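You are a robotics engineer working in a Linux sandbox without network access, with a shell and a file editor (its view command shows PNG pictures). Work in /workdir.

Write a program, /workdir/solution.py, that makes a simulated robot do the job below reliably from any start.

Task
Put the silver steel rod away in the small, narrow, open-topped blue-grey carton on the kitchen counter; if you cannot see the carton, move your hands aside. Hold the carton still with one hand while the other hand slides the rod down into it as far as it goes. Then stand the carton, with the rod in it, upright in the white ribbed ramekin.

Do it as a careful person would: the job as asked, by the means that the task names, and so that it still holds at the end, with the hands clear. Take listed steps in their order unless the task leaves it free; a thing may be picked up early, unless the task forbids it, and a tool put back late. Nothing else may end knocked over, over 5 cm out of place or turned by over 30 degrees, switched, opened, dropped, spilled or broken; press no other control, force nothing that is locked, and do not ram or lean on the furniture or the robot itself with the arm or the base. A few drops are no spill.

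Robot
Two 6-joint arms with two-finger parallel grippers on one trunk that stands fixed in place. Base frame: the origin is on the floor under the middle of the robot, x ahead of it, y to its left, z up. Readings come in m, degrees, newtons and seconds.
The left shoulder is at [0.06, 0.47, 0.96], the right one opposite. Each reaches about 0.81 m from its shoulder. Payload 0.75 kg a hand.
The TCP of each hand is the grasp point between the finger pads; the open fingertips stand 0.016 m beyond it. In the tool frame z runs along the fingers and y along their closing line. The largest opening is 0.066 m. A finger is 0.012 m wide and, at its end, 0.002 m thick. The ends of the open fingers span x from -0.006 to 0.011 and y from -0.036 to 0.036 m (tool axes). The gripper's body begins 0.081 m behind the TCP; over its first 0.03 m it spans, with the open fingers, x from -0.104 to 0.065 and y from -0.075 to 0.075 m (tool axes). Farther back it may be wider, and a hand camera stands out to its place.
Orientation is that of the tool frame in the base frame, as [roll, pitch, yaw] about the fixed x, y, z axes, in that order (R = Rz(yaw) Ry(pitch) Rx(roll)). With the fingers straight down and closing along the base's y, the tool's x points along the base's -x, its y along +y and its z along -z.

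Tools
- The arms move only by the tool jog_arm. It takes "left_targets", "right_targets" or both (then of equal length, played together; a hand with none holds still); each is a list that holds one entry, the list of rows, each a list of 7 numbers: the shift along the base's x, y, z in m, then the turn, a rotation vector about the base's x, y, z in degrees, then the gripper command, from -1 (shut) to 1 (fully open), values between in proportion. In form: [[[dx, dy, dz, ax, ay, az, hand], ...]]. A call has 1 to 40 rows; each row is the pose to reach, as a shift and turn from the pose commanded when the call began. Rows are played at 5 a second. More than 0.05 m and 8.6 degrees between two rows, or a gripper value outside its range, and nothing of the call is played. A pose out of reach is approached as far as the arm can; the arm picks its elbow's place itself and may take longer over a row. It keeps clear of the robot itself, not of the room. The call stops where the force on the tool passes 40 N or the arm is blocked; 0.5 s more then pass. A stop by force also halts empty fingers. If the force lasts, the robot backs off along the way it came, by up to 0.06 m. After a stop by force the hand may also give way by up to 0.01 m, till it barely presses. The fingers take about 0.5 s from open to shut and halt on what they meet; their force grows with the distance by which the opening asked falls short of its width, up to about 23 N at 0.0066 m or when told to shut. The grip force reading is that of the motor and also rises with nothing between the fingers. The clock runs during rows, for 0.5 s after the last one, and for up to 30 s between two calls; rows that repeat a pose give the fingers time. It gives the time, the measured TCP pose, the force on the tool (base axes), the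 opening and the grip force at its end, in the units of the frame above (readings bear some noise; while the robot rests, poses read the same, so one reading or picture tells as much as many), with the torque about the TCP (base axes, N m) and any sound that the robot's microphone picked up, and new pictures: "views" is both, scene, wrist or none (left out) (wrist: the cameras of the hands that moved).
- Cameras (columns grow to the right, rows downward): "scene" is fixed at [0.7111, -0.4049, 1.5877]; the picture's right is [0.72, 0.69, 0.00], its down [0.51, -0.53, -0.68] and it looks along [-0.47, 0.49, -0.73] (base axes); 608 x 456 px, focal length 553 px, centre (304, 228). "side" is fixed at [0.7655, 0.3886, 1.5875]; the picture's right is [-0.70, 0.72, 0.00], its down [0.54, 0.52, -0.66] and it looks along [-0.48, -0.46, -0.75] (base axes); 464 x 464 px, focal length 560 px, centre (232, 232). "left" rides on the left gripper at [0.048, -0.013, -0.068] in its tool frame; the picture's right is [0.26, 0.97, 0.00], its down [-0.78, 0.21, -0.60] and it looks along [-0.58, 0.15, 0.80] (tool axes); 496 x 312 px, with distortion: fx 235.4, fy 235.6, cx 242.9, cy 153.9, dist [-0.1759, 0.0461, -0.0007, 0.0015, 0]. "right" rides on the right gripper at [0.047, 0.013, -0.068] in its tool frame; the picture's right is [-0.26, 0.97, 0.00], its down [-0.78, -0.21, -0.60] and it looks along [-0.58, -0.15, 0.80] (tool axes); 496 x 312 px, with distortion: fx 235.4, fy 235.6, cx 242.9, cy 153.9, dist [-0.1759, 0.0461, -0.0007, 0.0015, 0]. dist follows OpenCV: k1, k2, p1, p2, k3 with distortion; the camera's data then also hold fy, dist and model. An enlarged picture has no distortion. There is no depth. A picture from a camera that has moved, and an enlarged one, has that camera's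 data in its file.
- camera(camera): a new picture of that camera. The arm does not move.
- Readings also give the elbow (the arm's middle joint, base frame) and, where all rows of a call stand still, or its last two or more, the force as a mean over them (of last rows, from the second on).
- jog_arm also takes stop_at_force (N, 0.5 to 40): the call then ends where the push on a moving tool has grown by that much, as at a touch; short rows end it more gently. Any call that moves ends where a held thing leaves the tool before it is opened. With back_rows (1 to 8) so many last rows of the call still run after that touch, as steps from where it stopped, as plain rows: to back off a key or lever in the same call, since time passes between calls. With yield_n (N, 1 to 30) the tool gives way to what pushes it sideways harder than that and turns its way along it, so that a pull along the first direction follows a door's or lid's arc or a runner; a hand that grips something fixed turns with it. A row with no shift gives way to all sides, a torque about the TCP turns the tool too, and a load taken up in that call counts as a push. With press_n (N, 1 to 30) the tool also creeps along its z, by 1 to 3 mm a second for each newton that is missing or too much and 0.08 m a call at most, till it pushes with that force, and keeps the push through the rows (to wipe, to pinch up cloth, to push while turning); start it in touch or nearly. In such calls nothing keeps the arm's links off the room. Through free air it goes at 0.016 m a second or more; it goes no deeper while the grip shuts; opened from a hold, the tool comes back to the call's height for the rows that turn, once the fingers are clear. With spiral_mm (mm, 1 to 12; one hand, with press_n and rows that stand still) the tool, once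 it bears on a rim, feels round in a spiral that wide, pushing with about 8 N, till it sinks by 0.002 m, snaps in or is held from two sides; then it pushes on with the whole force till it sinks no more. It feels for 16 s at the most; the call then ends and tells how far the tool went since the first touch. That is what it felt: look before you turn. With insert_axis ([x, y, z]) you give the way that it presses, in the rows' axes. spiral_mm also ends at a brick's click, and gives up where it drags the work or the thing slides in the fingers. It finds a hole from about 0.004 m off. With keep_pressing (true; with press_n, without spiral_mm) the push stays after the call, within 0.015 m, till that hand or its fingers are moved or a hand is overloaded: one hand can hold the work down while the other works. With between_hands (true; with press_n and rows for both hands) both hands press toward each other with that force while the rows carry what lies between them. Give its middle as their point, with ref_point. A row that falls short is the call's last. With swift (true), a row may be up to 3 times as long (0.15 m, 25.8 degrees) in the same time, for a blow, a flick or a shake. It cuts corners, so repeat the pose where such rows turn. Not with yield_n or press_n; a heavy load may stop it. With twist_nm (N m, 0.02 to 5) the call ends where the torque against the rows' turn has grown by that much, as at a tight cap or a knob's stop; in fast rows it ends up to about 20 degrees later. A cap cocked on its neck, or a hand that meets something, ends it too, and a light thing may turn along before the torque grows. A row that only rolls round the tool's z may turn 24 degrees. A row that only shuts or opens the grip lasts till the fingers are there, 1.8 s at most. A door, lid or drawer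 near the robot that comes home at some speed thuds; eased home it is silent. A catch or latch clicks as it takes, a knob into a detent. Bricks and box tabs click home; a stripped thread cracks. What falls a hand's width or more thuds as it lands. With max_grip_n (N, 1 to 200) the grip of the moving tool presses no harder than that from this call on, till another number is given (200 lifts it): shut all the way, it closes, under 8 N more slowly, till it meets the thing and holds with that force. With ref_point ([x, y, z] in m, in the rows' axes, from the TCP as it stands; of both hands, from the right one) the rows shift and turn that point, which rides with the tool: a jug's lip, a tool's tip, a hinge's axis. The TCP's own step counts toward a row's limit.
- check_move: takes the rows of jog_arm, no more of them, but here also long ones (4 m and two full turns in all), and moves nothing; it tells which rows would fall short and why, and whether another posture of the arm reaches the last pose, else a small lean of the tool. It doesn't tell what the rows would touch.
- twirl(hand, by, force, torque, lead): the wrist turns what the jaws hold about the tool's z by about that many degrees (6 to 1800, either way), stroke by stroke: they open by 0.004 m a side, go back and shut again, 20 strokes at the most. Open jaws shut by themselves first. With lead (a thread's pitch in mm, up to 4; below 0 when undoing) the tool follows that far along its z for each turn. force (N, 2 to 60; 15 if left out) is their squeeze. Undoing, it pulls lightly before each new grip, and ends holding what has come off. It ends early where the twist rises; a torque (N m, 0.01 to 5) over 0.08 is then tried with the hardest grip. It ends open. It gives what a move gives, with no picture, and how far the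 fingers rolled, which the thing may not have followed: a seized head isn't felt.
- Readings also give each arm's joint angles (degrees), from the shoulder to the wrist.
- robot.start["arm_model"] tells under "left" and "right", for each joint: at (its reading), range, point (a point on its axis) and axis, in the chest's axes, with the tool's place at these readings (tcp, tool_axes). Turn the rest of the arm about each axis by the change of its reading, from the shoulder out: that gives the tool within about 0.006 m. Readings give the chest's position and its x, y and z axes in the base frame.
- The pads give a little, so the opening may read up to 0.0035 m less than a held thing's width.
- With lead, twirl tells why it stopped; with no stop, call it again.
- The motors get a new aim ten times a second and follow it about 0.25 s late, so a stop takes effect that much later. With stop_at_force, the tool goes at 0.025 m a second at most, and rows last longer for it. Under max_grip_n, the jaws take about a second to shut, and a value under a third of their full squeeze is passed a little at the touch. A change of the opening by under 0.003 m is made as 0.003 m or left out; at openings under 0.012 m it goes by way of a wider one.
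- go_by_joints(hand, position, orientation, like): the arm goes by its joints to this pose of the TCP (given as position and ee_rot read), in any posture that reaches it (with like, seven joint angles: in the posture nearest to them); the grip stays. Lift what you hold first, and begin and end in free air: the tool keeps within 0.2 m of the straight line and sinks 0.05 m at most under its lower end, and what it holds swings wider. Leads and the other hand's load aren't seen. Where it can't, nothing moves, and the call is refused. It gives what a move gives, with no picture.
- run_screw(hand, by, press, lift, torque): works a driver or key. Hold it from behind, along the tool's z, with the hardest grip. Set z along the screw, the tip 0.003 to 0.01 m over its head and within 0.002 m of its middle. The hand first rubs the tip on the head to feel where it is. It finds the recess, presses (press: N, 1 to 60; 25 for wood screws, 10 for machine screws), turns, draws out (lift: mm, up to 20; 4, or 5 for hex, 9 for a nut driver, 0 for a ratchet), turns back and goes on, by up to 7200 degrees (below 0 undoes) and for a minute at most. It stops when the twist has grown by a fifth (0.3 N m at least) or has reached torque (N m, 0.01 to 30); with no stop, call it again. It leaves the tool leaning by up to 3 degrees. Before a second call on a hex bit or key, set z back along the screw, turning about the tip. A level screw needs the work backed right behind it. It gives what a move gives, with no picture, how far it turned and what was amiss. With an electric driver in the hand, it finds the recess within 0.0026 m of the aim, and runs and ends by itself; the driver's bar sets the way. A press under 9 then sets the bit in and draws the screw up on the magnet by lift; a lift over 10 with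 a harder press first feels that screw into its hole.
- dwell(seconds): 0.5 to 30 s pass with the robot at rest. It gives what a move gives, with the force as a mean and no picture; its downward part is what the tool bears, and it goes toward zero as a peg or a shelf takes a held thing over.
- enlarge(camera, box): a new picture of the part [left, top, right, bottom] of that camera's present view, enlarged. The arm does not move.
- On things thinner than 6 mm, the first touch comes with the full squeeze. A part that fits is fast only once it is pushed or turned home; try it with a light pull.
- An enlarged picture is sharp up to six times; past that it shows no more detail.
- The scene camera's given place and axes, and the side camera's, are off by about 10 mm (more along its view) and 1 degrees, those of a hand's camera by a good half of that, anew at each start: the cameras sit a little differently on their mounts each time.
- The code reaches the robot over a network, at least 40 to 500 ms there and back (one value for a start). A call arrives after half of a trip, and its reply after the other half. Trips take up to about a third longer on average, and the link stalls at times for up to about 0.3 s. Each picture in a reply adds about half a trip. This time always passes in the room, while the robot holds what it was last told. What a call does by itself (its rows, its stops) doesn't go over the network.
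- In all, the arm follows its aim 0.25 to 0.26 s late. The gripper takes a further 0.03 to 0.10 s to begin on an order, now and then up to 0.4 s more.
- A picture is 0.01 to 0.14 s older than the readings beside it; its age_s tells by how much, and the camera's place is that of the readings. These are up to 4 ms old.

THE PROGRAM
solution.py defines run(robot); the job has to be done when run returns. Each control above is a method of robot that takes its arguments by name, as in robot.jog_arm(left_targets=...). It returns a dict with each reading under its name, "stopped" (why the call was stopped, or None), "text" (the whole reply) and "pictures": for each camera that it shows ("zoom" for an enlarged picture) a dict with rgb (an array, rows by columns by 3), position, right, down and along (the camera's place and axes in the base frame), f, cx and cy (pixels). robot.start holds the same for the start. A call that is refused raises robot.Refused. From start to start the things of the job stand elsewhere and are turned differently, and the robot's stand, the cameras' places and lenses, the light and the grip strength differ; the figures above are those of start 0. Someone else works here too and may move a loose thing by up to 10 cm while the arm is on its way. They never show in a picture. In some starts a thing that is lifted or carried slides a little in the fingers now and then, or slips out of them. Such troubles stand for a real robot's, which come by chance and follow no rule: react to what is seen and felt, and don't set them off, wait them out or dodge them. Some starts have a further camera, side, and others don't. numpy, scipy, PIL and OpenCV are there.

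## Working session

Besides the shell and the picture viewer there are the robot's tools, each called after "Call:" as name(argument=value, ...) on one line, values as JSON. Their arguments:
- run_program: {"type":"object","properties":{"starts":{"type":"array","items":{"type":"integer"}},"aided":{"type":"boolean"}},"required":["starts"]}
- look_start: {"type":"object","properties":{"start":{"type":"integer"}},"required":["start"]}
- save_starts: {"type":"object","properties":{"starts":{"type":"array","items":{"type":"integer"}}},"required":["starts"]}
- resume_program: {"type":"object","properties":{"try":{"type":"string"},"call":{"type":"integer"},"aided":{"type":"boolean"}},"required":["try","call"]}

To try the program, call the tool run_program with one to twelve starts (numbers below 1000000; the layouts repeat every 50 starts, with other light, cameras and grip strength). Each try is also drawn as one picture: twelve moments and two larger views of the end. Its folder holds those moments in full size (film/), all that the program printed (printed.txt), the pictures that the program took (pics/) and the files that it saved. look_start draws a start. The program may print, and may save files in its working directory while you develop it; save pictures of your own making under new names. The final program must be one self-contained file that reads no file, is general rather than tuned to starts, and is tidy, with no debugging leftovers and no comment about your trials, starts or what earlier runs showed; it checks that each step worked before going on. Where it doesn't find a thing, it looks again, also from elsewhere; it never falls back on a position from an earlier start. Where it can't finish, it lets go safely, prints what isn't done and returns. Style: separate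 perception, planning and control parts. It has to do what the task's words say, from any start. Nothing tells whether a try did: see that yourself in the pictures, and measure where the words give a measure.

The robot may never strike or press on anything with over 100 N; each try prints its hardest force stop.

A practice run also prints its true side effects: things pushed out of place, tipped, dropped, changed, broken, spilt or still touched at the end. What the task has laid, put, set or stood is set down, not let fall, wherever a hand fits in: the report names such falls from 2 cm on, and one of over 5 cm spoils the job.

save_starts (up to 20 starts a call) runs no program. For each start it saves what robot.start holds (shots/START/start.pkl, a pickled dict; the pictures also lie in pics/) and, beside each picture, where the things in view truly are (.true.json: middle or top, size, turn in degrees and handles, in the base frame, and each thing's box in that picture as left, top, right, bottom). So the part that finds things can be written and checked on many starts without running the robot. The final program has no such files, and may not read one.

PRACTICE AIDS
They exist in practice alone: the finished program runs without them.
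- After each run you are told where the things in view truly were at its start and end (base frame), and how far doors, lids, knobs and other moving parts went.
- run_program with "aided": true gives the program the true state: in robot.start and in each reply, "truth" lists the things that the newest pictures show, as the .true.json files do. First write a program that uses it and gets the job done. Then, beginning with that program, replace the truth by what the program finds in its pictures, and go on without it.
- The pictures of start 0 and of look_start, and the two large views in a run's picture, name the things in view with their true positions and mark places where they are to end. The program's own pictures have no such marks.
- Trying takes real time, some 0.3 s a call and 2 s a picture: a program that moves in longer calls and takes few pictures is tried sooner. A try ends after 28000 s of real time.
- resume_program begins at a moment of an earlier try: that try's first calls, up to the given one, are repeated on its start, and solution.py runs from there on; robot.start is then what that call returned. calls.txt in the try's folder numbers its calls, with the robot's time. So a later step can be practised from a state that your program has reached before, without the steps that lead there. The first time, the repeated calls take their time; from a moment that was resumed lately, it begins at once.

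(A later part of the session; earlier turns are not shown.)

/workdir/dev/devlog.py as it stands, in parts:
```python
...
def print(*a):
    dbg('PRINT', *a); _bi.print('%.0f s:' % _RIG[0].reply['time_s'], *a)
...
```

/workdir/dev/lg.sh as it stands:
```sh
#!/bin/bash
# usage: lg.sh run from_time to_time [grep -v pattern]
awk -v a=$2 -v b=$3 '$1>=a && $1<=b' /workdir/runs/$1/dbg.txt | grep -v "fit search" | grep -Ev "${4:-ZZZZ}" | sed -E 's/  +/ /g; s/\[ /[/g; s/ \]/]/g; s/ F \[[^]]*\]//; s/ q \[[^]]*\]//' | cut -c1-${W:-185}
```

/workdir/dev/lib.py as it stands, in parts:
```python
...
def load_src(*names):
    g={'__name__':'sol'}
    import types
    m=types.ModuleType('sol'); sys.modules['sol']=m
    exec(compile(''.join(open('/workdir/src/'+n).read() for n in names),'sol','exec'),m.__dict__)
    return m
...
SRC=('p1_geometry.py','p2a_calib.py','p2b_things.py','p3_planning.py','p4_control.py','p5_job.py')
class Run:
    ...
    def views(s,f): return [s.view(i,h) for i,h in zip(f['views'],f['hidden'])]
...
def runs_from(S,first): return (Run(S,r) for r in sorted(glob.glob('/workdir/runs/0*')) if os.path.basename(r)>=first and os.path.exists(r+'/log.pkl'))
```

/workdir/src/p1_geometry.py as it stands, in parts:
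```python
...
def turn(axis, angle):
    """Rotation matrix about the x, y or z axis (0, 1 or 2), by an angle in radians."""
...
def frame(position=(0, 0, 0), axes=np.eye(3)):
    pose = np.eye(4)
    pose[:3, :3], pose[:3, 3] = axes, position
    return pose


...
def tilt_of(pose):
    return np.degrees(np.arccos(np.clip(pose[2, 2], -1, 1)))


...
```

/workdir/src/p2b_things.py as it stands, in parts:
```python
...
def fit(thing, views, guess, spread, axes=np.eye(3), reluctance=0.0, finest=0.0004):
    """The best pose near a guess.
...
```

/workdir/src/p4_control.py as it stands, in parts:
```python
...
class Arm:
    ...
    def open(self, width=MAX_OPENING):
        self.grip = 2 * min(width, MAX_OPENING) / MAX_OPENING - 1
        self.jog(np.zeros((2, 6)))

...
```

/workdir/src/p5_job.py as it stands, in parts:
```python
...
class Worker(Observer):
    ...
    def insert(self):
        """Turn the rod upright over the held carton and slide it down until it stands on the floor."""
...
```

```bash
cd /workdir; cat > dev/t70.py <<'E'
import sys; sys.path.insert(0,'dev')
from lib import *
L=pickle.load(open('runs/'+sys.argv[1]+'/log.pkl','rb'))
for i in range(int(sys.argv[2]),min(int(sys.argv[3]),len(L['views']))):
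    v=L['views'][i]
    for t in v['truth'] or []:
        if t['name'] in ('eyelet setter','open eyelet setter carton','ramekin'):
            print(i,v['name'],{k:x for k,x in t.items() if k not in('box','size','boxes','handles')})
E
python dev/t70.py 025_start106 75 88 | cut -c1-220
```

```text
75 scene {'name': 'eyelet setter', 'centre': [0.499, -0.165, 1.034], 'yaw': 172.0, 'tilt': 177, 'foot_top_z': [0.974, 1.095]}
75 scene {'name': 'open eyelet setter carton', 'centre': [0.496, -0.173, 1.006], 'yaw': 85.0, 'tilt': 2, 'foot_top_z': [0.97, 1.041]}
75 scene {'name': 'ramekin', 'centre': [0.495, -0.17, 0.913], 'yaw': -144.0, 'tilt': 0, 'foot_top_z': [0.89, 0.936]}
76 right {'name': 'eyelet setter', 'centre': [0.499, -0.165, 1.035], 'yaw': 172.0, 'tilt': 177, 'foot_top_z': [0.974, 1.095]}
76 right {'name': 'open eyelet setter carton', 'centre': [0.496, -0.173, 1.006], 'yaw': 85.0, 'tilt': 2, 'foot_top_z': [0.97, 1.041]}
76 right {'name': 'ramekin', 'centre': [0.495, -0.17, 0.913], 'yaw': -144.0, 'tilt': 0, 'foot_top_z': [0.89, 0.936]}
77 scene {'name': 'eyelet setter', 'centre': [0.499, -0.165, 1.035], 'yaw': 172.0, 'tilt': 177, 'foot_top_z': [0.974, 1.095]}
77 scene {'name': 'open eyelet setter carton', 'centre': [0.496, -0.173, 1.006], 'yaw': 85.0, 'tilt': 2, 'foot_top_z': [0.97, 1.041]}
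77 scene {'name': 'ramekin', 'centre': [0.495, -0.17, 0.913], 'yaw': -144.0, 'tilt': 0, 'foot_top_z': [0.89, 0.936]}
78 right {'name': 'eyelet setter', 'centre': [0.499, -0.165, 1.035], 'yaw': 172.0, 'tilt': 177, 'foot_top_z': [0.974, 1.095]}
78 right {'name': 'open eyelet setter carton', 'centre': [0.496, -0.173, 1.006], 'yaw': 85.0, 'tilt': 2, 'foot_top_z': [0.97, 1.041]}
78 right {'name': 'ramekin', 'centre': [0.495, -0.17, 0.913], 'yaw': -144.0, 'tilt': 0, 'foot_top_z': [0.89, 0.936]}
79 scene {'name': 'eyelet setter', 'centre': [0.493, -0.184, 0.962], 'yaw': 171.0, 'tilt': 160, 'foot_top_z': [0.903, 1.02]}
79 scene {'name': 'open eyelet setter carton', 'centre': [0.496, -0.174, 0.935], 'yaw': 85.0, 'tilt': 8, 'foot_top_z': [0.898, 0.972]}
79 scene {'name': 'ramekin', 'centre': [0.495, -0.17, 0.913], 'yaw': -144.0, 'tilt': 0, 'foot_top_z': [0.89, 0.936]}
80 scene {'name': 'eyelet setter', 'centre': [0.493, -0.184, 0.962], 'yaw': 171.0, 'tilt': 160, 'foot_top_z': [0.903, 1.02]}
80 scene {'name': 'open eyelet setter carton', 'centre': [0.496, -0.174, 0.935], 'yaw': 85.0, 'tilt': 8, 'foot_top_z': [0.898, 0.972]}
80 scene {'name': 'ramekin', 'centre': [0.495, -0.17, 0.913], 'yaw': -144.0, 'tilt': 0, 'foot_top_z': [0.89, 0.936]}
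81 scene {'name': 'eyelet setter', 'centre': [0.493, -0.184, 0.962], 'yaw': 171.0, 'tilt': 160, 'foot_top_z': [0.903, 1.02]}
81 scene {'name': 'open eyelet setter carton', 'centre': [0.496, -0.174, 0.935], 'yaw': 85.0, 'tilt': 8, 'foot_top_z': [0.898, 0.972]}
81 scene {'name': 'ramekin', 'centre': [0.495, -0.17, 0.913], 'yaw': -144.0, 'tilt': 0, 'foot_top_z': [0.89, 0.936]}
82 scene {'name': 'eyelet setter', 'centre': [0.493, -0.184, 0.962], 'yaw': 171.0, 'tilt': 160, 'foot_top_z': [0.903, 1.02]}
82 scene {'name': 'open eyelet setter carton', 'centre': [0.496, -0.174, 0.935], 'yaw': 85.0, 'tilt': 8, 'foot_top_z': [0.898, 0.972]}
82 scene {'name': 'ramekin', 'centre': [0.495, -0.17, 0.913], 'yaw': -144.0, 'tilt': 0, 'foot_top_z': [0.89, 0.936]}
83 scene {'name': 'eyelet setter', 'centre': [0.493, -0.184, 0.962], 'yaw': 171.0, 'tilt': 160, 'foot_top_z': [0.903, 1.02]}
83 scene {'name': 'open eyelet setter carton', 'centre': [0.496, -0.174, 0.935], 'yaw': 85.0, 'tilt': 8, 'foot_top_z': [0.898, 0.972]}
83 scene {'name': 'ramekin', 'centre': [0.495, -0.17, 0.913], 'yaw': -144.0, 'tilt': 0, 'foot_top_z': [0.89, 0.936]}
84 scene {'name': 'eyelet setter', 'centre': [0.493, -0.184, 0.962], 'yaw': 171.0, 'tilt': 160, 'foot_top_z': [0.903, 1.02]}
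84 scene {'name': 'open eyelet setter carton', 'centre': [0.496, -0.174, 0.935], 'yaw': 85.0, 'tilt': 8, 'foot_top_z': [0.898, 0.972]}
84 scene {'name': 'ramekin', 'centre': [0.495, -0.17, 0.913], 'yaw': -144.0, 'tilt': 0, 'foot_top_z': [0.89, 0.936]}
85 scene {'name': 'eyelet setter', 'centre': [0.493, -0.184, 0.962], 'yaw': 171.0, 'tilt': 160, 'foot_top_z': [0.903, 1.02]}
85 scene {'name': 'open eyelet setter carton', 'centre': [0.496, -0.174, 0.935], 'yaw': 85.0, 'tilt': 8, 'foot_top_z': [0.898, 0.972]}
85 scene {'name': 'ramekin', 'centre': [0.495, -0.17, 0.913], 'yaw': -144.0, 'tilt': 0, 'foot_top_z': [0.89, 0.936]}
86 scene {'name': 'eyelet setter', 'centre': [0.493, -0.184, 0.962], 'yaw': 171.0, 'tilt': 160, 'foot_top_z': [0.903, 1.02]}
86 scene {'name': 'open eyelet setter carton', 'centre': [0.496, -0.174, 0.935], 'yaw': 85.0, 'tilt': 8, 'foot_top_z': [0.898, 0.972]}
86 scene {'name': 'ramekin', 'centre': [0.495, -0.17, 0.913], 'yaw': -144.0, 'tilt': 0, 'foot_top_z': [0.89, 0.936]}
87 scene {'name': 'eyelet setter', 'centre': [0.493, -0.184, 0.962], 'yaw': 171.0, 'tilt': 160, 'foot_top_z': [0.903, 1.02]}
87 scene {'name': 'open eyelet setter carton', 'centre': [0.496, -0.174, 0.935], 'yaw': 85.0, 'tilt': 8, 'foot_top_z': [0.898, 0.972]}
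87 scene {'name': 'ramekin', 'centre': [0.495, -0.17, 0.913], 'yaw': -144.0, 'tilt': 0, 'foot_top_z': [0.89, 0.936]}
```

View /workdir/view/b.png

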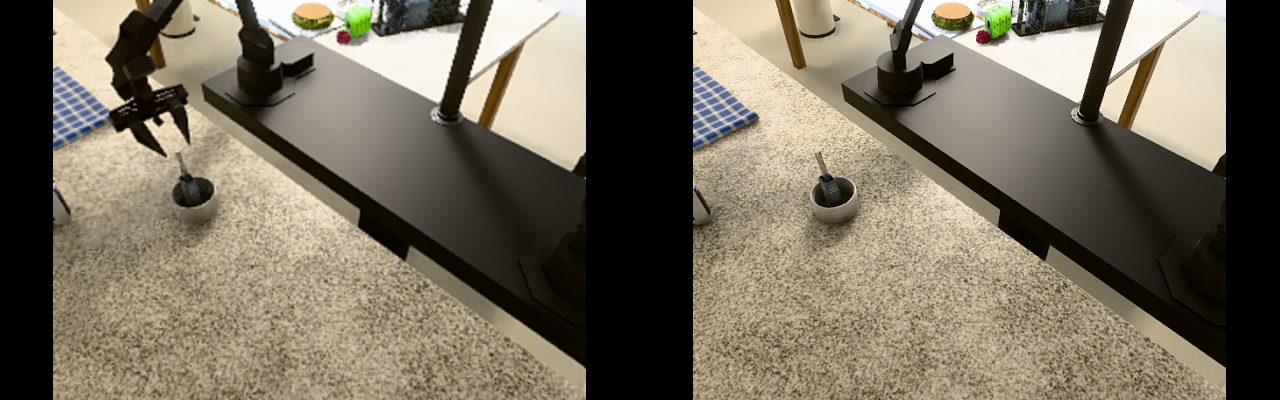

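```bash
cd /workdir; cat > dev/t71.py <<'E'
import sys; sys.path.insert(0,'dev')
from lib import *
def get(v):
    T={t['name']:t for t in v.get('truth') or []}
    return T.get('eyelet setter'),T.get('open eyelet setter carton'),T.get('ramekin')
def rel(r,c):
    d=(np.array(r['centre'])-c['centre'])*1000; a=np.radians(c['yaw'])
    return '%5.1f %5.1f rodtilt %2d ctilt %2d'%(d[0]*np.cos(a)+d[1]*np.sin(a),-d[0]*np.sin(a)+d[1]*np.cos(a),180-r['tilt'],c['tilt'])
for r in sorted(glob.glob('runs/0*')):
    if not os.path.exists(r+'/log.pkl'): continue
    try: L=pickle.load(open(r+'/log.pkl','rb'))
    except Exception as e: continue
    if not L.get('truth'): continue
    V=[get(v) for v in L['views']]; V=[x for x in V if x[0] and x[1] and 'centre' in x[0] and 'centre' in x[1]]
    if not V or abs(V[-1][1]['centre'][2]-0.933)>0.004: continue
    b=[x for x in V if x[1]['centre'][2]>0.96]
    if not b: continue
    print(r[5:].ljust(14),'before',rel(*b[-1][:2]),' after',rel(*V[-1][:2]))
E
python dev/t71.py
```

```text
Traceback (most recent call last):
  File "/workdir/dev/t71.py", line 13, in <module>
    if not L.get('truth'): continue
           ^^^^^
AttributeError: 'list' object has no attribute 'get'
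```

```bash
cd /workdir; sed -i "s/if not L.get('truth'): continue/if not isinstance(L,dict) or not L.get('truth'): continue/" dev/t71.py; python dev/t71.py
```

```text
006_start24    before  -5.3  -3.5 rodtilt  1 ctilt  1  after   5.8   1.6 rodtilt 12 ctilt  0
006_start36    before   7.7   2.1 rodtilt 10 ctilt  3  after   6.8  -2.4 rodtilt  9 ctilt  0
013_start0     before   7.3  -2.0 rodtilt  7 ctilt  1  after   6.4  -2.1 rodtilt  6 ctilt  0
013_start1     before  -5.0   2.7 rodtilt 13 ctilt  1  after  -6.0   2.3 rodtilt 14 ctilt  0
013_start3     before   6.3  -2.2 rodtilt  7 ctilt  2  after   7.3  -2.1 rodtilt  9 ctilt  0
013_start4     before   7.4  -1.7 rodtilt 10 ctilt  2  after   7.5  -1.6 rodtilt  9 ctilt  0
014_start11    before   5.2   2.9 rodtilt 11 ctilt  1  after   5.7   2.0 rodtilt 12 ctilt  0
014_start5     before  -8.2   2.4 rodtilt  6 ctilt  2  after   6.6   2.3 rodtilt  9 ctilt  0
014_start6     before   7.5   3.0 rodtilt  4 ctilt  1  after   8.0   2.1 rodtilt  3 ctilt  0
014_start7     before  -5.7  -2.1 rodtilt  8 ctilt  0  after  -7.1  -1.8 rodtilt  9 ctilt  0
014_start8     before   6.3  -2.4 rodtilt  8 ctilt  0  after   6.3  -2.4 rodtilt  8 ctilt  0
014_start9     before  -7.3  -2.8 rodtilt 11 ctilt  1  after  -6.9  -2.0 rodtilt 10 ctilt  0
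015_start10    before  -8.9  -1.8 rodtilt 14 ctilt  5  after  -6.9  -1.5 rodtilt  9 ctilt  0
015_start12    before   6.2  -2.5 rodtilt  7 ctilt  1  after   7.0  -1.7 rodtilt  7 ctilt  0
015_start13    before  -8.0  -0.8 rodtilt  7 ctilt  1  after  -6.8  -2.7 rodtilt  6 ctilt  0
015_start14    before   6.3   1.1 rodtilt 15 ctilt  1  after   5.5   1.5 rodtilt 16 ctilt  0
015_start15    before  -8.8  -2.1 rodtilt  7 ctilt  3  after  -6.9  -1.7 rodtilt  4 ctilt  0
015_start16    before   6.2  -2.5 rodtilt 16 ctilt  1  after   5.1  -1.6 rodtilt 16 ctilt  0
015_start17    before  -6.9   2.1 rodtilt  7 ctilt  0  after  -6.9   2.1 rodtilt  7 ctilt  0
015_start18    before   8.1  -1.3 rodtilt  8 ctilt  1  after   6.1  -1.6 rodtilt  8 ctilt  0
016_start14    before   5.2  -1.6 rodtilt  5 ctilt  2  after   6.2  -2.5 rodtilt  7 ctilt  0
016_start15    before   6.5  -3.2 rodtilt  9 ctilt  3  after   6.4  -0.5 rodtilt  8 ctilt  0
016_start19    before   7.0   2.1 rodtilt  8 ctilt  0  after   7.0   0.1 rodtilt  7 ctilt  0
016_start20    before  -7.7  -2.5 rodtilt  8 ctilt  2  after  -6.5  -1.7 rodtilt  6 ctilt  0
016_start21    before   6.9  -3.3 rodtilt 12 ctilt  1  after   6.3  -1.1 rodtilt 11 ctilt  0
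016_start22    before   5.7  -1.4 rodtilt  7 ctilt  1  after   6.6  -1.2 rodtilt  8 ctilt  0
016_start23    before  -5.1  -0.6 rodtilt 12 ctilt  1  after  -5.4   0.4 rodtilt 14 ctilt  0
016_start25    before  -7.0  -2.0 rodtilt  7 ctilt  1  after  -7.0  -2.0 rodtilt  7 ctilt  0
017_start22    before   6.8  -1.9 rodtilt  7 ctilt  1  after   6.8  -1.9 rodtilt  8 ctilt  0
017_start26    before  -7.4  -3.3 rodtilt  8 ctilt  2  after  -7.0  -1.9 rodtilt  7 ctilt  0
017_start27    before  -6.3   2.2 rodtilt 13 ctilt  1  after  -5.3   2.4 rodtilt 13 ctilt  0
017_start28    before   6.8  -2.6 rodtilt  7 ctilt  1  after   6.8  -2.6 rodtilt  8 ctilt  0
017_start29    before   6.2  -1.4 rodtilt  6 ctilt  2  after   6.3  -2.4 rodtilt  8 ctilt  0
017_start30    before   6.9  -2.1 rodtilt  5 ctilt  1  after   6.9  -2.1 rodtilt  6 ctilt  0
017_start31    before  13.9  -6.2 rodtilt 27 ctilt  1  after   5.0  -0.1 rodtilt 16 ctilt  0
017_start32    before   5.4  -2.7 rodtilt  6 ctilt  0  after   6.4  -3.0 rodtilt  7 ctilt  0
020_start57    before  -3.1   0.4 rodtilt  0 ctilt  0  after  -7.2   0.6 rodtilt  4 ctilt  0
020_start59    before   1.0   0.2 rodtilt  0 ctilt  0  after  -7.1   0.4 rodtilt  8 ctilt  0
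021_start58    before  -6.3   0.8 rodtilt  7 ctilt  1  after  -4.9  -1.5 rodtilt 15 ctilt  0
021_start64    before -13.4  -5.7 rodtilt 27 ctilt  1  after  -4.9  -1.5 rodtilt 16 ctilt  0
021_start65    before   4.6  -2.0 rodtilt 15 ctilt  1  after   5.9  -1.5 rodtilt 17 ctilt  0
021_start66    before  -5.9  -1.1 rodtilt 10 ctilt  0  after  -5.2  -1.4 rodtilt 15 ctilt  0
021_start67    before   6.8  -1.9 rodtilt  8 ctilt  1  after   6.8  -1.9 rodtilt  8 ctilt  0
021_start68    before  13.3   5.6 rodtilt 26 ctilt  1  after   5.3   1.0 rodtilt 16 ctilt  0
024_start100   before   6.6  -2.5 rodtilt  7 ctilt  0  after   7.0  -0.6 rodtilt  7 ctilt  0
024_start70    before  -7.7  -2.3 rodtilt  9 ctilt  1  after  -6.5  -1.6 rodtilt  9 ctilt  0
024_start77    before  -8.2   2.7 rodtilt  6 ctilt  2  after  -7.2   3.0 rodtilt  4 ctilt  0
024_start78    before   5.0   0.5 rodtilt  6 ctilt  2  after   7.0   0.7 rodtilt  8 ctilt  0
024_start86    before   6.3  -2.4 rodtilt 17 ctilt  1  after   5.2  -1.5 rodtilt 16 ctilt  0
024_start87    before   6.5  -3.1 rodtilt  7 ctilt  0  after   6.8  -1.8 rodtilt  7 ctilt  0
024_start88    before   8.0   1.9 rodtilt  8 ctilt  1  after   7.0   1.9 rodtilt  7 ctilt  0
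024_start89    before   7.2  -3.0 rodtilt  8 ctilt  0  after   6.8  -2.1 rodtilt  8 ctilt  0
025_start101   before   6.9   1.3 rodtilt  7 ctilt  0  after  -6.0   2.2 rodtilt  6 ctilt  0
025_start102   before  -6.3   2.4 rodtilt 11 ctilt  1  after  -6.3   2.4 rodtilt 11 ctilt  0
025_start103   before   6.7   0.4 rodtilt  8 ctilt  1  after   6.3  -1.1 rodtilt  8 ctilt  0
025_start104   before   9.1  -1.4 rodtilt  8 ctilt  3  after   6.9  -1.6 rodtilt  5 ctilt  0
025_start105   before  -9.6  -2.8 rodtilt  8 ctilt  5  after  -6.9  -1.6 rodtilt  4 ctilt  0
025_start106   before   8.2  -2.3 rodtilt  3 ctilt  2  after -10.2   2.1 rodtilt 20 ctilt  8
025_start107   before  -5.0   0.5 rodtilt 11 ctilt  1  after  -5.8  -0.0 rodtilt 13 ctilt  0
025_start108   before   6.3   2.4 rodtilt  8 ctilt  1  after   6.3   2.4 rodtilt  9 ctilt  0
```

```bash
cd /workdir; cat > dev/t72.py <<'E'
import sys; sys.path.insert(0,'dev')
from lib import *
S=load_src(*SRC)
T=[]
for R in runs_from(S,'023'):
    seen=set()
    for f in R.fits:
        if f['who']==['shift_of'] and f['thing']=='carton' and S.tilt_of(f['guess'])<0.1 and tuple(f['views']) not in seen and f['quality']>0.3:
            seen.add(tuple(f['views']))
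            V=R.views(f); o=[]
            for rel in (0,0.01):
                r=S.fit(S.CARTON,V,f['pose'],[0.005,0.005,0.002,0.1,0.1,0.05],reluctance=rel); o.append(S.tilt_of(r.pose))
            g=f['pose']@S.frame(axes=S.turn(1,0.14)); r=S.fit(S.CARTON,V,g,[0.005,0.005,0.002,0.1,0.1,0.05],reluctance=0.01); o.append(S.tilt_of(r.pose))
            g=f['pose']@S.frame(axes=S.turn(0,0.14)); r=S.fit(S.CARTON,V,g,[0.005,0.005,0.002,0.1,0.1,0.05],reluctance=0.01); o.append(S.tilt_of(r.pose))
            T.append(o); print(R.name,f['views'],np.round(o,1),'%.2f'%r.merit)
print(np.percentile(T,[50,90,100],axis=0))
E
python dev/t72.py | tail -62
```

```text
024_start78 [44, 45] [1.1 0.6 2.8 0.4] 0.53
024_start78 [69, 70] [0.8 0.5 0.5 0.8] 0.43
024_start78 [71, 72] [0.3 1.9 4.8 0.2] 0.53
024_start86 [26, 27] [2.5 2.6 2.5 3.1] 0.41
024_start86 [28, 29] [0.4 0.5 5.8 2.6] 0.49
024_start87 [26, 27] [1.3 1.1 1.3 1.1] 0.49
024_start87 [28, 29] [1.2 1.1 1.2 1.2] 0.48
024_start87 [42, 43] [1.  0.7 0.8 0.8] 0.46
024_start87 [44, 45] [0.6 0.6 0.5 0.6] 0.47
024_start87 [71, 72] [0.5 0.5 0.9 0.4] 0.44
024_start87 [73, 74] [1.  1.1 1.  0.8] 0.48
024_start88 [26, 27] [0.4 0.2 0.7 0.6] 0.39
024_start88 [28, 29] [0.2 0.2 0.3 0.5] 0.42
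024_start88 [64, 65] [0.4 0.3 0.7 0.7] 0.38
024_start88 [66, 67] [0.5 0.1 0.1 0.2] 0.42
024_start88 [76, 77] [0.5 0.4 0.7 0.3] 0.38
024_start88 [78, 79] [0.3 0.3 0.4 0.1] 0.42
024_start89 [26, 27] [1.6 1.3 1.2 1.6] 0.49
024_start89 [28, 29] [1.2 1.  1.5 1.1] 0.46
024_start89 [42, 43] [1.9 1.6 2.3 1.9] 0.50
024_start89 [44, 45] [2.4 2.2 2.  2.3] 0.51
025_start101 [26, 27] [0.8 0.7 0.7 1.2] 0.51
025_start101 [28, 29] [0.3 0.4 0.3 0.5] 0.56
025_start101 [42, 43] [0.9 1.1 1.4 1.1] 0.52
025_start101 [44, 45] [0.5 0.4 2.1 0.5] 0.53
025_start102 [26, 27] [1.1 1.1 1.7 1.3] 0.48
025_start102 [28, 29] [0.9 1.6 0.8 1.5] 0.47
025_start102 [42, 43] [1.9 1.9 1.6 1.5] 0.45
025_start102 [44, 45] [1.2 0.7 2.5 2.2] 0.48
025_start102 [64, 65] [2.  1.4 1.2 1.5] 0.45
025_start102 [66, 67] [0.3 0.2 4.8 0.3] 0.49
025_start103 [26, 27] [1.6 1.5 1.5 1.4] 0.51
025_start103 [28, 29] [0.2 0.6 0.7 1.1] 0.53
025_start103 [42, 43] [1.2 0.8 1.1 1.8] 0.48
025_start103 [44, 45] [0.3 0.4 2.  0.3] 0.50
025_start103 [69, 70] [1.8 1.6 1.2 1.9] 0.47
025_start103 [71, 72] [0.6 0.5 1.7 0.4] 0.50
025_start104 [26, 27] [0.4 0.5 0.6 0.7] 0.49
025_start104 [28, 29] [0.5 0.5 0.3 0.7] 0.50
025_start104 [42, 43] [1.1 1.1 1.5 1.4] 0.45
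025_start104 [44, 45] [0.3 1.  0.5 0.6] 0.53
025_start105 [26, 27] [0.3 0.3 0.3 0.5] 0.55
025_start105 [28, 29] [0.2 0.2 0.2 0.4] 0.58
025_start105 [46, 47] [1.2 0.5 0.7 0.9] 0.46
025_start105 [48, 49] [1.4 2.7 7.9 4. ] 0.51
025_start106 [26, 27] [1.4 1.1 1.  1.7] 0.43
025_start106 [28, 29] [0.5 0.8 0.5 0.9] 0.48
025_start106 [42, 43] [3.  1.4 2.3 1.8] 0.43
025_start106 [44, 45] [1.1 1.4 1.5 0.8] 0.45
025_start107 [26, 27] [1.  0.7 1.2 0.5] 0.49
025_start107 [28, 29] [0.6 0.5 0.2 0.5] 0.51
025_start107 [42, 43] [0.5 0.9 1.6 1.7] 0.48
025_start107 [44, 45] [1.6 2.1 4.1 1.5] 0.47
025_start107 [64, 65] [2.  0.8 0.7 1.4] 0.45
025_start107 [66, 67] [1.3 2.  3.7 1.7] 0.49
025_start108 [26, 27] [0.8 0.4 1.  0.7] 0.50
025_start108 [28, 29] [0.4 0.3 0.4 0.3] 0.53
025_start108 [42, 43] [1.9 1.4 1.5 1.4] 0.49
025_start108 [44, 45] [1.2 1.5 1.1 1.3] 0.51
[[0.866 0.733 0.983 0.911]
 [1.946 1.78  3.16  1.889]
 [4.105 3.098 7.906 4.542]]
```

```bash
cd /workdir; W=200 dev/lg.sh 025_start102 222 290 | head -60
```

```text
 226.4 #91 right at [0.4972 0.0269 0.9484] miss [-0.3 -2. -2.1] [-0. -0.1 -0.2] w 0.0499
 228.9 #92 right at [0.5 0.0412 0.9451] miss [0. 0.9 -0.3] [0.1 0. 0.1] w 0.0499
 228.9 > close #92 right 
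 231.3 < close None 0.0208
 231.3 fit take carton [46, 47] q 0.37 seen 0.67 m 0.26 mid [0.5013 0.0461 0.925] z [0.001 -0. 1.] yaw 79 d [-0. -0.4 0.] [-0. -0. -0.] TRUE [2. 5. -1.] 79.0 0
 233.5 > take #96 left rod p-0 w11 c0.0
 239.1 #98 left at [0.3631 0.2078 0.9937] miss [-0.1 0.9 -8.3] [1.2 0.9 -0.1] w 0.0391
 239.1 fit shift_of rod [48, 49] q 0.57 seen 1.62 m 0.48 mid [0.3403 0.1993 0.8955] z [-1. -0.003 0.] yaw -180 d [0. 0.1 0.] [-0. -0. 0.3] TRUE [0. -1. 0.] -90.0 90
 239.1 fit shift_of rod [48, 49] q 0.57 seen 1.62 m 0.48 mid [0.3404 0.1993 0.8955] z [-1. -0. 0.] yaw -180 d [0.1 0.2 0.] [-0. -0. 0.2] TRUE [0. -1. 0.] -90.0 90
 239.1 fit shift_of rod [48, 49] q 0.47 seen 1.62 m 0.40 mid [0.3409 0.1992 0.8955] z [0.998 0.059 -0.] yaw -177 d [0.5 -0.1 0.] [-0. -0. 3.4] TRUE [1. -1. 0.] -90.0 90
 242.9 #101 left at [0.369 0.202 0.9625] miss [-1.1 0.6 0.] [-0. -0. 0.2] w 0.0391
 245.1 #102 left at [0.3717 0.1987 0.9518] miss [-0.7 -0.6 -0.2] [-0.1 -0. 0.] w 0.0391
 245.1 fit shift_of rod [50, 51] q 0.56 seen 1.58 m 0.47 mid [0.3403 0.1993 0.8955] z [-1. -0.005 0.] yaw -180 d [-0.1 0. 0.] [-0. 0. 0.3] TRUE [0. -1. 0.] -90.0 90
 245.1 fit shift_of rod [50, 51] q 0.56 seen 1.58 m 0.47 mid [0.3403 0.1992 0.8955] z [-1. -0.008 0.] yaw -180 d [-0.1 -0.1 0.] [-0. 0. 0.4] TRUE [0. -1. 0.] -90.0 90
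 245.1 fit shift_of rod [50, 51] q 0.48 seen 1.59 m 0.40 mid [0.3408 0.1991 0.8955] z [0.998 0.056 -0.] yaw -177 d [0.5 -0.1 0.] [-0. 0. 2.8] TRUE [1. -1. 0.] -90.0 90
 248.9 #105 left at [0.3719 0.2006 0.9179] miss [-0.2 1.3 -0.3] [0.1 0. -0.1] w 0.0391
 251.1 #106 left at [0.3719 0.1984 0.9067] miss [-0.4 -1.1 -0.3] [-0.1 -0.2 -0.2] w 0.0391
 251.1 > close #106 left 
 252.8 < close None 0.0
 252.8 PRINT Trouble: the fingers did not get the rod as planned.
 252.8 > withdraw #107 
 252.8 > let_go #107 left
 258.9 #110 left at [0.3728 0.1983 0.9541] miss [0.6 -0.3 2.1] [0.1 0. 0.1] w 0.0279
 261.6 #111 left at [0.3639 0.2057 1.002] miss [0.8 -0.7 -0.] [0. -0. 0.] w 0.0279
 265.5 #112 left at [0.2737 0.4498 1.1473] miss [0.1 -1.5 7.8] [-1.1 -0.4 0.2] w 0.0279
 265.5 > put_back #112 right
 265.5 > let_go #112 right
 270.8 #115 right at [0.4932 0.0022 0.9643] miss [0.9 1.1 1.] [0. 0.4 -0.2] w 0.0487
 273.5 #116 right at [0.4854 -0.008 1.0118] miss [1.2 -0.3 -1.6] [-0.2 0.1 0.3] w 0.0487
 280.3 #117 right at [0.2342 -0.5924 1.1601] miss [-1.4 0.6 20.6] [-1.5 -0.7 0.9] w 0.0487
 280.3 > find #117 ramekin carton rod
 280.3 fit examine ramekin [53] q 0.50 seen 1.00 m 0.38 mid [0.404 -0.2317 0.913] z [0. 0. 1.] yaw 0 d [-0. -0. 0.] [0. 0. 0.] TRUE [2. -1. -0.] 13.0 0
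 280.3 fit examine ramekin [53] q 0.50 seen 1.00 m 0.38 mid [0.404 -0.2317 0.913] z [0. 0. 1.] yaw 0 d [-0. 0. 0.] [0. 0. 0.] TRUE [2. -1. -0.] 13.0 0
 280.3 > glance #120 
 288.1 #122 left at [0.4349 0.112 0.9999] miss [-0.7 2. -11.1] [1. 0.7 -0.2] w 0.066
```

```bash
cd /workdir; python dev/t70.py 025_start102 48 70 | grep "'eyelet setter'" | cut -c1-200; W=200 dev/lg.sh 025_start102 288 420 '^ *[0-9.]+ +#' | head -70
```

```text
48 scene {'name': 'eyelet setter', 'centre': [0.34, 0.2, 0.895], 'yaw': -90.0, 'tilt': 90, 'foot_top_z': [0.89, 0.901]}
49 left {'name': 'eyelet setter', 'centre': [0.34, 0.2, 0.895], 'yaw': -90.0, 'tilt': 90, 'foot_top_z': [0.89, 0.901]}
50 scene {'name': 'eyelet setter', 'centre': [0.34, 0.2, 0.895], 'yaw': -90.0, 'tilt': 90, 'foot_top_z': [0.89, 0.901]}
51 left {'name': 'eyelet setter', 'centre': [0.34, 0.2, 0.895], 'yaw': -90.0, 'tilt': 90, 'foot_top_z': [0.89, 0.901]}
52 scene {'name': 'eyelet setter', 'centre': [0.397, 0.255, 0.896], 'yaw': 67.0, 'tilt': 90, 'foot_top_z': [0.888, 0.903]}
53 scene {'name': 'eyelet setter', 'centre': [0.397, 0.255, 0.896], 'yaw': 67.0, 'tilt': 90, 'foot_top_z': [0.888, 0.903]}
54 scene {'name': 'eyelet setter', 'centre': [0.397, 0.255, 0.896], 'yaw': 67.0, 'tilt': 90, 'foot_top_z': [0.888, 0.903]}
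55 left {'name': 'eyelet setter', 'centre': [0.397, 0.255, 0.896], 'yaw': 67.0, 'tilt': 90, 'foot_top_z': [0.888, 0.903]}
56 right {'name': 'eyelet setter', 'centre': [0.397, 0.255, 0.896], 'yaw': 67.0, 'tilt': 90, 'foot_top_z': [0.888, 0.903]}
57 scene {'name': 'eyelet setter', 'centre': [0.397, 0.255, 0.896], 'yaw': 67.0, 'tilt': 90, 'foot_top_z': [0.888, 0.903]}
58 scene {'name': 'eyelet setter', 'centre': [0.397, 0.255, 0.896], 'yaw': 67.0, 'tilt': 90, 'foot_top_z': [0.888, 0.903]}
59 scene {'name': 'eyelet setter', 'centre': [0.397, 0.255, 0.896], 'yaw': 67.0, 'tilt': 90, 'foot_top_z': [0.888, 0.903]}
60 scene {'name': 'eyelet setter', 'centre': [0.397, 0.255, 0.896], 'yaw': 67.0, 'tilt': 90, 'foot_top_z': [0.888, 0.903]}
61 scene {'name': 'eyelet setter', 'centre': [0.397, 0.255, 0.896], 'yaw': 67.0, 'tilt': 90, 'foot_top_z': [0.888, 0.903]}
62 scene {'name': 'eyelet setter', 'centre': [0.397, 0.255, 0.896], 'yaw': 67.0, 'tilt': 90, 'foot_top_z': [0.888, 0.903]}
63 scene {'name': 'eyelet setter', 'centre': [0.397, 0.255, 0.896], 'yaw': 67.0, 'tilt': 90, 'foot_top_z': [0.888, 0.903]}
64 scene {'name': 'eyelet setter', 'centre': [0.397, 0.255, 0.896], 'yaw': 67.0, 'tilt': 90, 'foot_top_z': [0.888, 0.903]}
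65 right {'name': 'eyelet setter', 'centre': [0.397, 0.255, 0.896], 'yaw': 67.0, 'tilt': 90, 'foot_top_z': [0.888, 0.903]}
66 scene {'name': 'eyelet setter', 'centre': [0.397, 0.255, 0.896], 'yaw': 67.0, 'tilt': 90, 'foot_top_z': [0.888, 0.903]}
67 right {'name': 'eyelet setter', 'centre': [0.397, 0.255, 0.896], 'yaw': 67.0, 'tilt': 90, 'foot_top_z': [0.888, 0.903]}
68 scene {'name': 'eyelet setter', 'centre': [0.397, 0.255, 0.896], 'yaw': 67.0, 'tilt': 90, 'foot_top_z': [0.888, 0.903]}
69 right {'name': 'eyelet setter', 'centre': [0.397, 0.255, 0.896], 'yaw': 67.0, 'tilt': 90, 'foot_top_z': [0.888, 0.903]}
 308.3 fit examine carton [56, 55, 57] q 0.56 seen 3.00 m 0.51 mid [0.5005 0.0422 0.925] z [0. 0. 1.] yaw 80 d [-0.9 -4.7 0.] [0. 0. 0.4] TRUE [0. 0. 0.] 79.0 0
 308.3 fit examine carton [56, 55, 57] q 0.56 seen 3.00 m 0.51 mid [0.5005 0.0421 0.925] z [0. 0. 1.] yaw 80 d [-0.9 -4.8 0.] [0. 0. 0.4] TRUE [1. 0. 0.] 79.0 0
 308.3 fit examine carton [56, 55, 57] q 0.56 seen 3.00 m 0.51 mid [0.5005 0.0422 0.925] z [0. 0. 1.] yaw 79 d [0. 0. 0.] [0. 0. 34.4] TRUE [1. 0. 0.] 79.0 0
 308.3 fit examine rod [59] q 0.13 seen 1.00 m 0.10 mid [0.3408 0.2033 0.8955] z [-1. 0.028 0.] yaw 178 d [0.5 4.1 0.] [-0. 0. -2.1] TRUE [-56. -52. -1.] 67.0 90
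 308.3 fit examine rod [59] q 0.16 seen 1.00 m 0.13 mid [0.3229 0.2031 0.8955] z [-1. 0.014 0.] yaw 179 d [-17.4 3.9 0.] [0. 0. -1.3] TRUE [-74. -52. -1.] 67.0 90
 308.3 fit examine rod [59] q 0.20 seen 1.00 m 0.15 mid [0.3253 0.2043 0.8955] z [0.999 -0.047 -0.] yaw 177 d [2.4 1.3 0.] [0. 0. -1.9] TRUE [-72. -51. -1.] 67.0 90
 308.3 fit examine rod [60] q 0.41 seen 1.00 m 0.32 mid [0.3978 0.2553 0.8955] z [0.915 -0.403 0.] yaw -24 d [2.9 1.8 0.] [-0. 0. -1.2] TRUE [1. 0. -1.] 67.0 90
 308.3 fit examine rod [60] q 0.42 seen 1.00 m 0.32 mid [0.3955 0.2565 0.8955] z [0.917 -0.398 0.] yaw -23 d [0.6 3. 0.] [0. -0. -0.9] TRUE [-2. 1. -1.] 67.0 90
 308.3 fit examine rod [60] q 0.44 seen 1.00 m 0.34 mid [0.3974 0.2537 0.8955] z [-0.919 0.394 -0.] yaw -23 d [1.9 -2.7 0.] [-0. 0. 0.3] TRUE [0. -1. -1.] 67.0 90
 308.3 fit examine rod [61] q 0.14 seen 1.00 m 0.11 mid [0.3245 0.303 0.8955] z [0.698 -0.716 0.] yaw -46 d [-4.2 3.5 0.] [0. 0. 2.7] TRUE [-73. 48. -1.] 67.0 90
 308.3 fit examine rod [61] q 0.25 seen 1.00 m 0.20 mid [0.337 0.2873 0.8955] z [0.811 -0.584 0.] yaw -36 d [8.3 -12.2 0.] [0. -0. 12.7] TRUE [-60. 32. -1.] 67.0 90
 308.3 fit examine rod [61] q 0.19 seen 1.00 m 0.15 mid [0.3424 0.2846 0.8955] z [-0.838 0.546 -0.] yaw -33 d [5.5 -2.8 0.] [0. 0. 2.7] TRUE [-55. 30. -1.] 67.0 90
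 308.3 fit examine rod [62] q 0.15 seen 1.00 m 0.12 mid [0.3972 0.4932 0.8955] z [-0.754 -0.657 0.] yaw -139 d [-5.1 -0.8 0.] [-0. 0. -0.] TRUE [0. 238. -1.] 67.0 90
 308.3 fit examine rod [62] q 0.13 seen 1.00 m 0.10 mid [0.3944 0.5008 0.8955] z [-0.477 -0.879 0.] yaw -118 d [-7.8 6.8 0.] [-0. -0. 20.4] TRUE [-3. 246. -1.] 67.0 90
 308.3 fit examine rod [62] q 0.13 seen 1.00 m 0.10 mid [0.3892 0.5034 0.8955] z [0.67 0.743 -0.] yaw -132 d [-8. 10.2 0.] [-0. -0. 6.9] TRUE [-8. 248. -1.] 67.0 90
 308.3 fit examine rod [63] q 0.12 seen 1.00 m 0.09 mid [0.4229 0.3736 0.8955] z [0.999 0.054 0.] yaw 3 d [1.6 -0.5 0.] [-0. -0. 0.9] TRUE [26. 119. -1.] 67.0 90
 308.3 fit examine rod [63] q 0.14 seen 1.00 m 0.11 mid [0.4104 0.377 0.8955] z [0.988 0.152 0.] yaw 9 d [-11. 3. 0.] [0. -0. 6.6] TRUE [13. 122. -1.] 67.0 90
 308.3 fit examine rod [63] q 0.16 seen 1.00 m 0.13 mid [0.4085 0.376 0.8955] z [-0.983 -0.183 -0.] yaw 11 d [-1.9 -1. 0.] [-0. -0. 1.8] TRUE [11. 121. -1.] 67.0 90
 308.3 rss 257 front 0.26 clutter [[0.63, -0.42], [0.63, -0.39], [0.66, -0.45], [0.66, -0.42], [0.66, -0.39], [0.69, -0.45], [0.81, -0.51], [0.81, -0.48]]
 308.3 > pack #135 right carton p25 w22 c0.0 left rod p-0 w11 c0.0
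 308.3 > take #135 right carton p25 w22 c0.0
 327.8 fit shift_of carton [64, 65] q 0.58 seen 0.68 m 0.40 mid [0.5006 0.0432 0.925] z [0. 0. 1.] yaw 78 d [0.1 1. 0.] [0. 0. -1.6] TRUE [1. 1. 0.] 79.0 0
 327.8 fit shift_of carton [64, 65] q 0.58 seen 0.68 m 0.40 mid [0.5006 0.0431 0.925] z [0. 0. 1.] yaw 78 d [0.1 0.9 0.] [0. 0. -1.6] TRUE [1. 1. 0.] 79.0 0
 327.8 fit shift_of carton [64, 65] q 0.58 seen 0.68 m 0.40 mid [0.5007 0.0431 0.925] z [0. 0. 1.] yaw 78 d [0. -0. 0.] [0. 0. -12.1] TRUE [1. 1. 0.] 79.0 0
 334.8 fit shift_of carton [66, 67] q 0.66 seen 0.90 m 0.49 mid [0.5019 0.0463 0.925] z [0. 0. 1.] yaw 78 d [1.3 3.2 0.] [0. 0. 0.3] TRUE [2. 4. 0.] 79.0 0
 334.8 fit shift_of carton [66, 67] q 0.65 seen 0.90 m 0.49 mid [0.502 0.0466 0.925] z [0. 0. 1.] yaw 79 d [1.4 3.5 0.] [0. 0. 0.8] TRUE [2. 5. 0.] 79.0 0
 334.8 fit shift_of carton [66, 67] q 0.68 seen 0.88 m 0.51 mid [0.5022 0.0434 0.925] z [0. 0. 1.] yaw 73 d [0.3 -2.9 0.] [0. 0. 27.5] TRUE [2. 1. 0.] 79.0 0
 344.1 > close #146 right 
 346.6 < close None 0.0208
 346.6 fit take carton [68, 69] q 0.36 seen 0.72 m 0.25 mid [0.5022 0.0453 0.925] z [-0.003 0.001 1.] yaw 78 d [-0.1 -1. 0.] [0. 0. -0.4] TRUE [1. 3. 0.] 78.0 0
 348.7 > take #150 left rod p-0 w11 c0.0
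 354.1 fit shift_of rod [70, 71] q 0.50 seen 1.64 m 0.42 mid [0.3972 0.2539 0.8955] z [-0.921 0.39 -0.] yaw -23 d [-0.2 0.1 0.] [-0. 0. 0.3] TRUE [0. -1. -1.] 67.0 90
 354.1 fit shift_of rod [70, 71] q 0.50 seen 1.64 m 0.42 mid [0.3972 0.2539 0.8955] z [-0.921 0.39 -0.] yaw -23 d [-0.1 0.1 0.] [0. 0. 0.2] TRUE [0. -1. -1.] 67.0 90
 354.1 fit shift_of rod [70, 71] q 0.41 seen 1.63 m 0.35 mid [0.3959 0.2545 0.8955] z [0.935 -0.354 0.] yaw -21 d [-1.4 0.6 0.] [0. 0. 2.3] TRUE [-1. -1. -1.] 67.0 90
 359.9 fit shift_of rod [72, 73] q 0.49 seen 1.57 m 0.41 mid [0.397 0.2538 0.8955] z [-0.921 0.389 -0.] yaw -23 d [-0.3 -0.1 0.] [0. 0. 0.1] TRUE [-0. -1. -1.] 67.0 90
 359.9 fit shift_of rod [72, 73] q 0.49 seen 1.57 m 0.41 mid [0.397 0.2538 0.8955] z [-0.921 0.389 -0.] yaw -23 d [-0.2 -0. 0.] [0. 0. 0.1] TRUE [0. -1. -1.] 67.0 90
 359.9 fit shift_of rod [72, 73] q 0.42 seen 1.56 m 0.35 mid [0.3961 0.2545 0.8955] z [0.935 -0.354 0.] yaw -21 d [-0.9 0.7 0.] [0. 0. 2.2] TRUE [-1. -1. -1.] 67.0 90
 366.4 > close #160 left 
 368.1 < close None 0.0099
 368.1 fit take rod [74, 75] q 0.43 seen 1.32 m 0.35 mid [0.3969 0.2529 0.8955] z [-0.92 0.392 -0.] yaw 67 d [-0.2 -1.3 0.] [0. -0. -0.2] TRUE [-0. -1. -1.] 67.0 90
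 368.1 > insert #163 
 371.4 fit slip_in rod [76, 77] q 0.44 seen 1.34 m 0.36 mid [0.398 0.252 0.9259] z [-0.918 0.397 -0.008] yaw -37 d [-0. 0.3 -0.5] [0.1 -0.1 0.2] TRUE [0. -1. -0.] 67.0 90
 371.4 fit slip_in rod [76, 77] q 0.45 seen 1.33 m 0.37 mid [0.3981 0.2517 0.9261] z [-0.917 0.398 -0.006] yaw -44 d [-0.2 0.1 -0.8] [0.1 -0. 0.3] TRUE [0. -1. 0.] 67.0 90
 389.1 fit slip_in carton [78, 79] q 0.44 seen 0.69 m 0.31 mid [0.5022 0.0474 0.9257] z [-0.005 0.016 1.] yaw 78 d [-0.8 -0. 0.4] [-0.1 1.3 -0.2] TRUE [2. 3. 1.] 78.0 1
 389.1 fit slip_in carton [78, 79] q 0.52 seen 0.54 m 0.34 mid [0.5022 0.0469 0.9015] z [-0.01 0.002 1.] yaw 78 d [6.8 0.1 3.3] [0.3 0.5 -0.1] TRUE [2. 3. -23.] 78.0 1
 389.1 fit slip_in rod [80, 81, 82] q 0.49 seen 1.77 m 0.42 mid [0.5144 0.0841 1.0431] z [-0.013 -0.002 -1.] yaw -105 d [2.3 0.6 0.2] [0.6 -0.4 -0.4] TRUE [0. 0. -2.] 10.0 179
 389.1 > line_up #175 
 406.4 fit slip_in rod [83, 84, 85] q 0.46 seen 1.42 m 0.38 mid [0.5015 0.0466 1.0335] z [-0.006 -0.007 -1.] yaw -105 d [-0.5 -0.2 0.7] [0.3 -0.5 -0.1] TRUE [0. -0. -1.] 11.0 179
 406.4 fit slip_in rod [83, 84, 85] q 0.46 seen 1.42 m 0.38 mid [0.5015 0.0466 1.0338] z [-0.005 -0.002 -1.] yaw -106 d [-0.8 -0.2 0.7] [0.4 -0.2 -0.1] TRUE [1. -0. -1.] 11.0 179
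 406.4 > feel_down #184 left 
```

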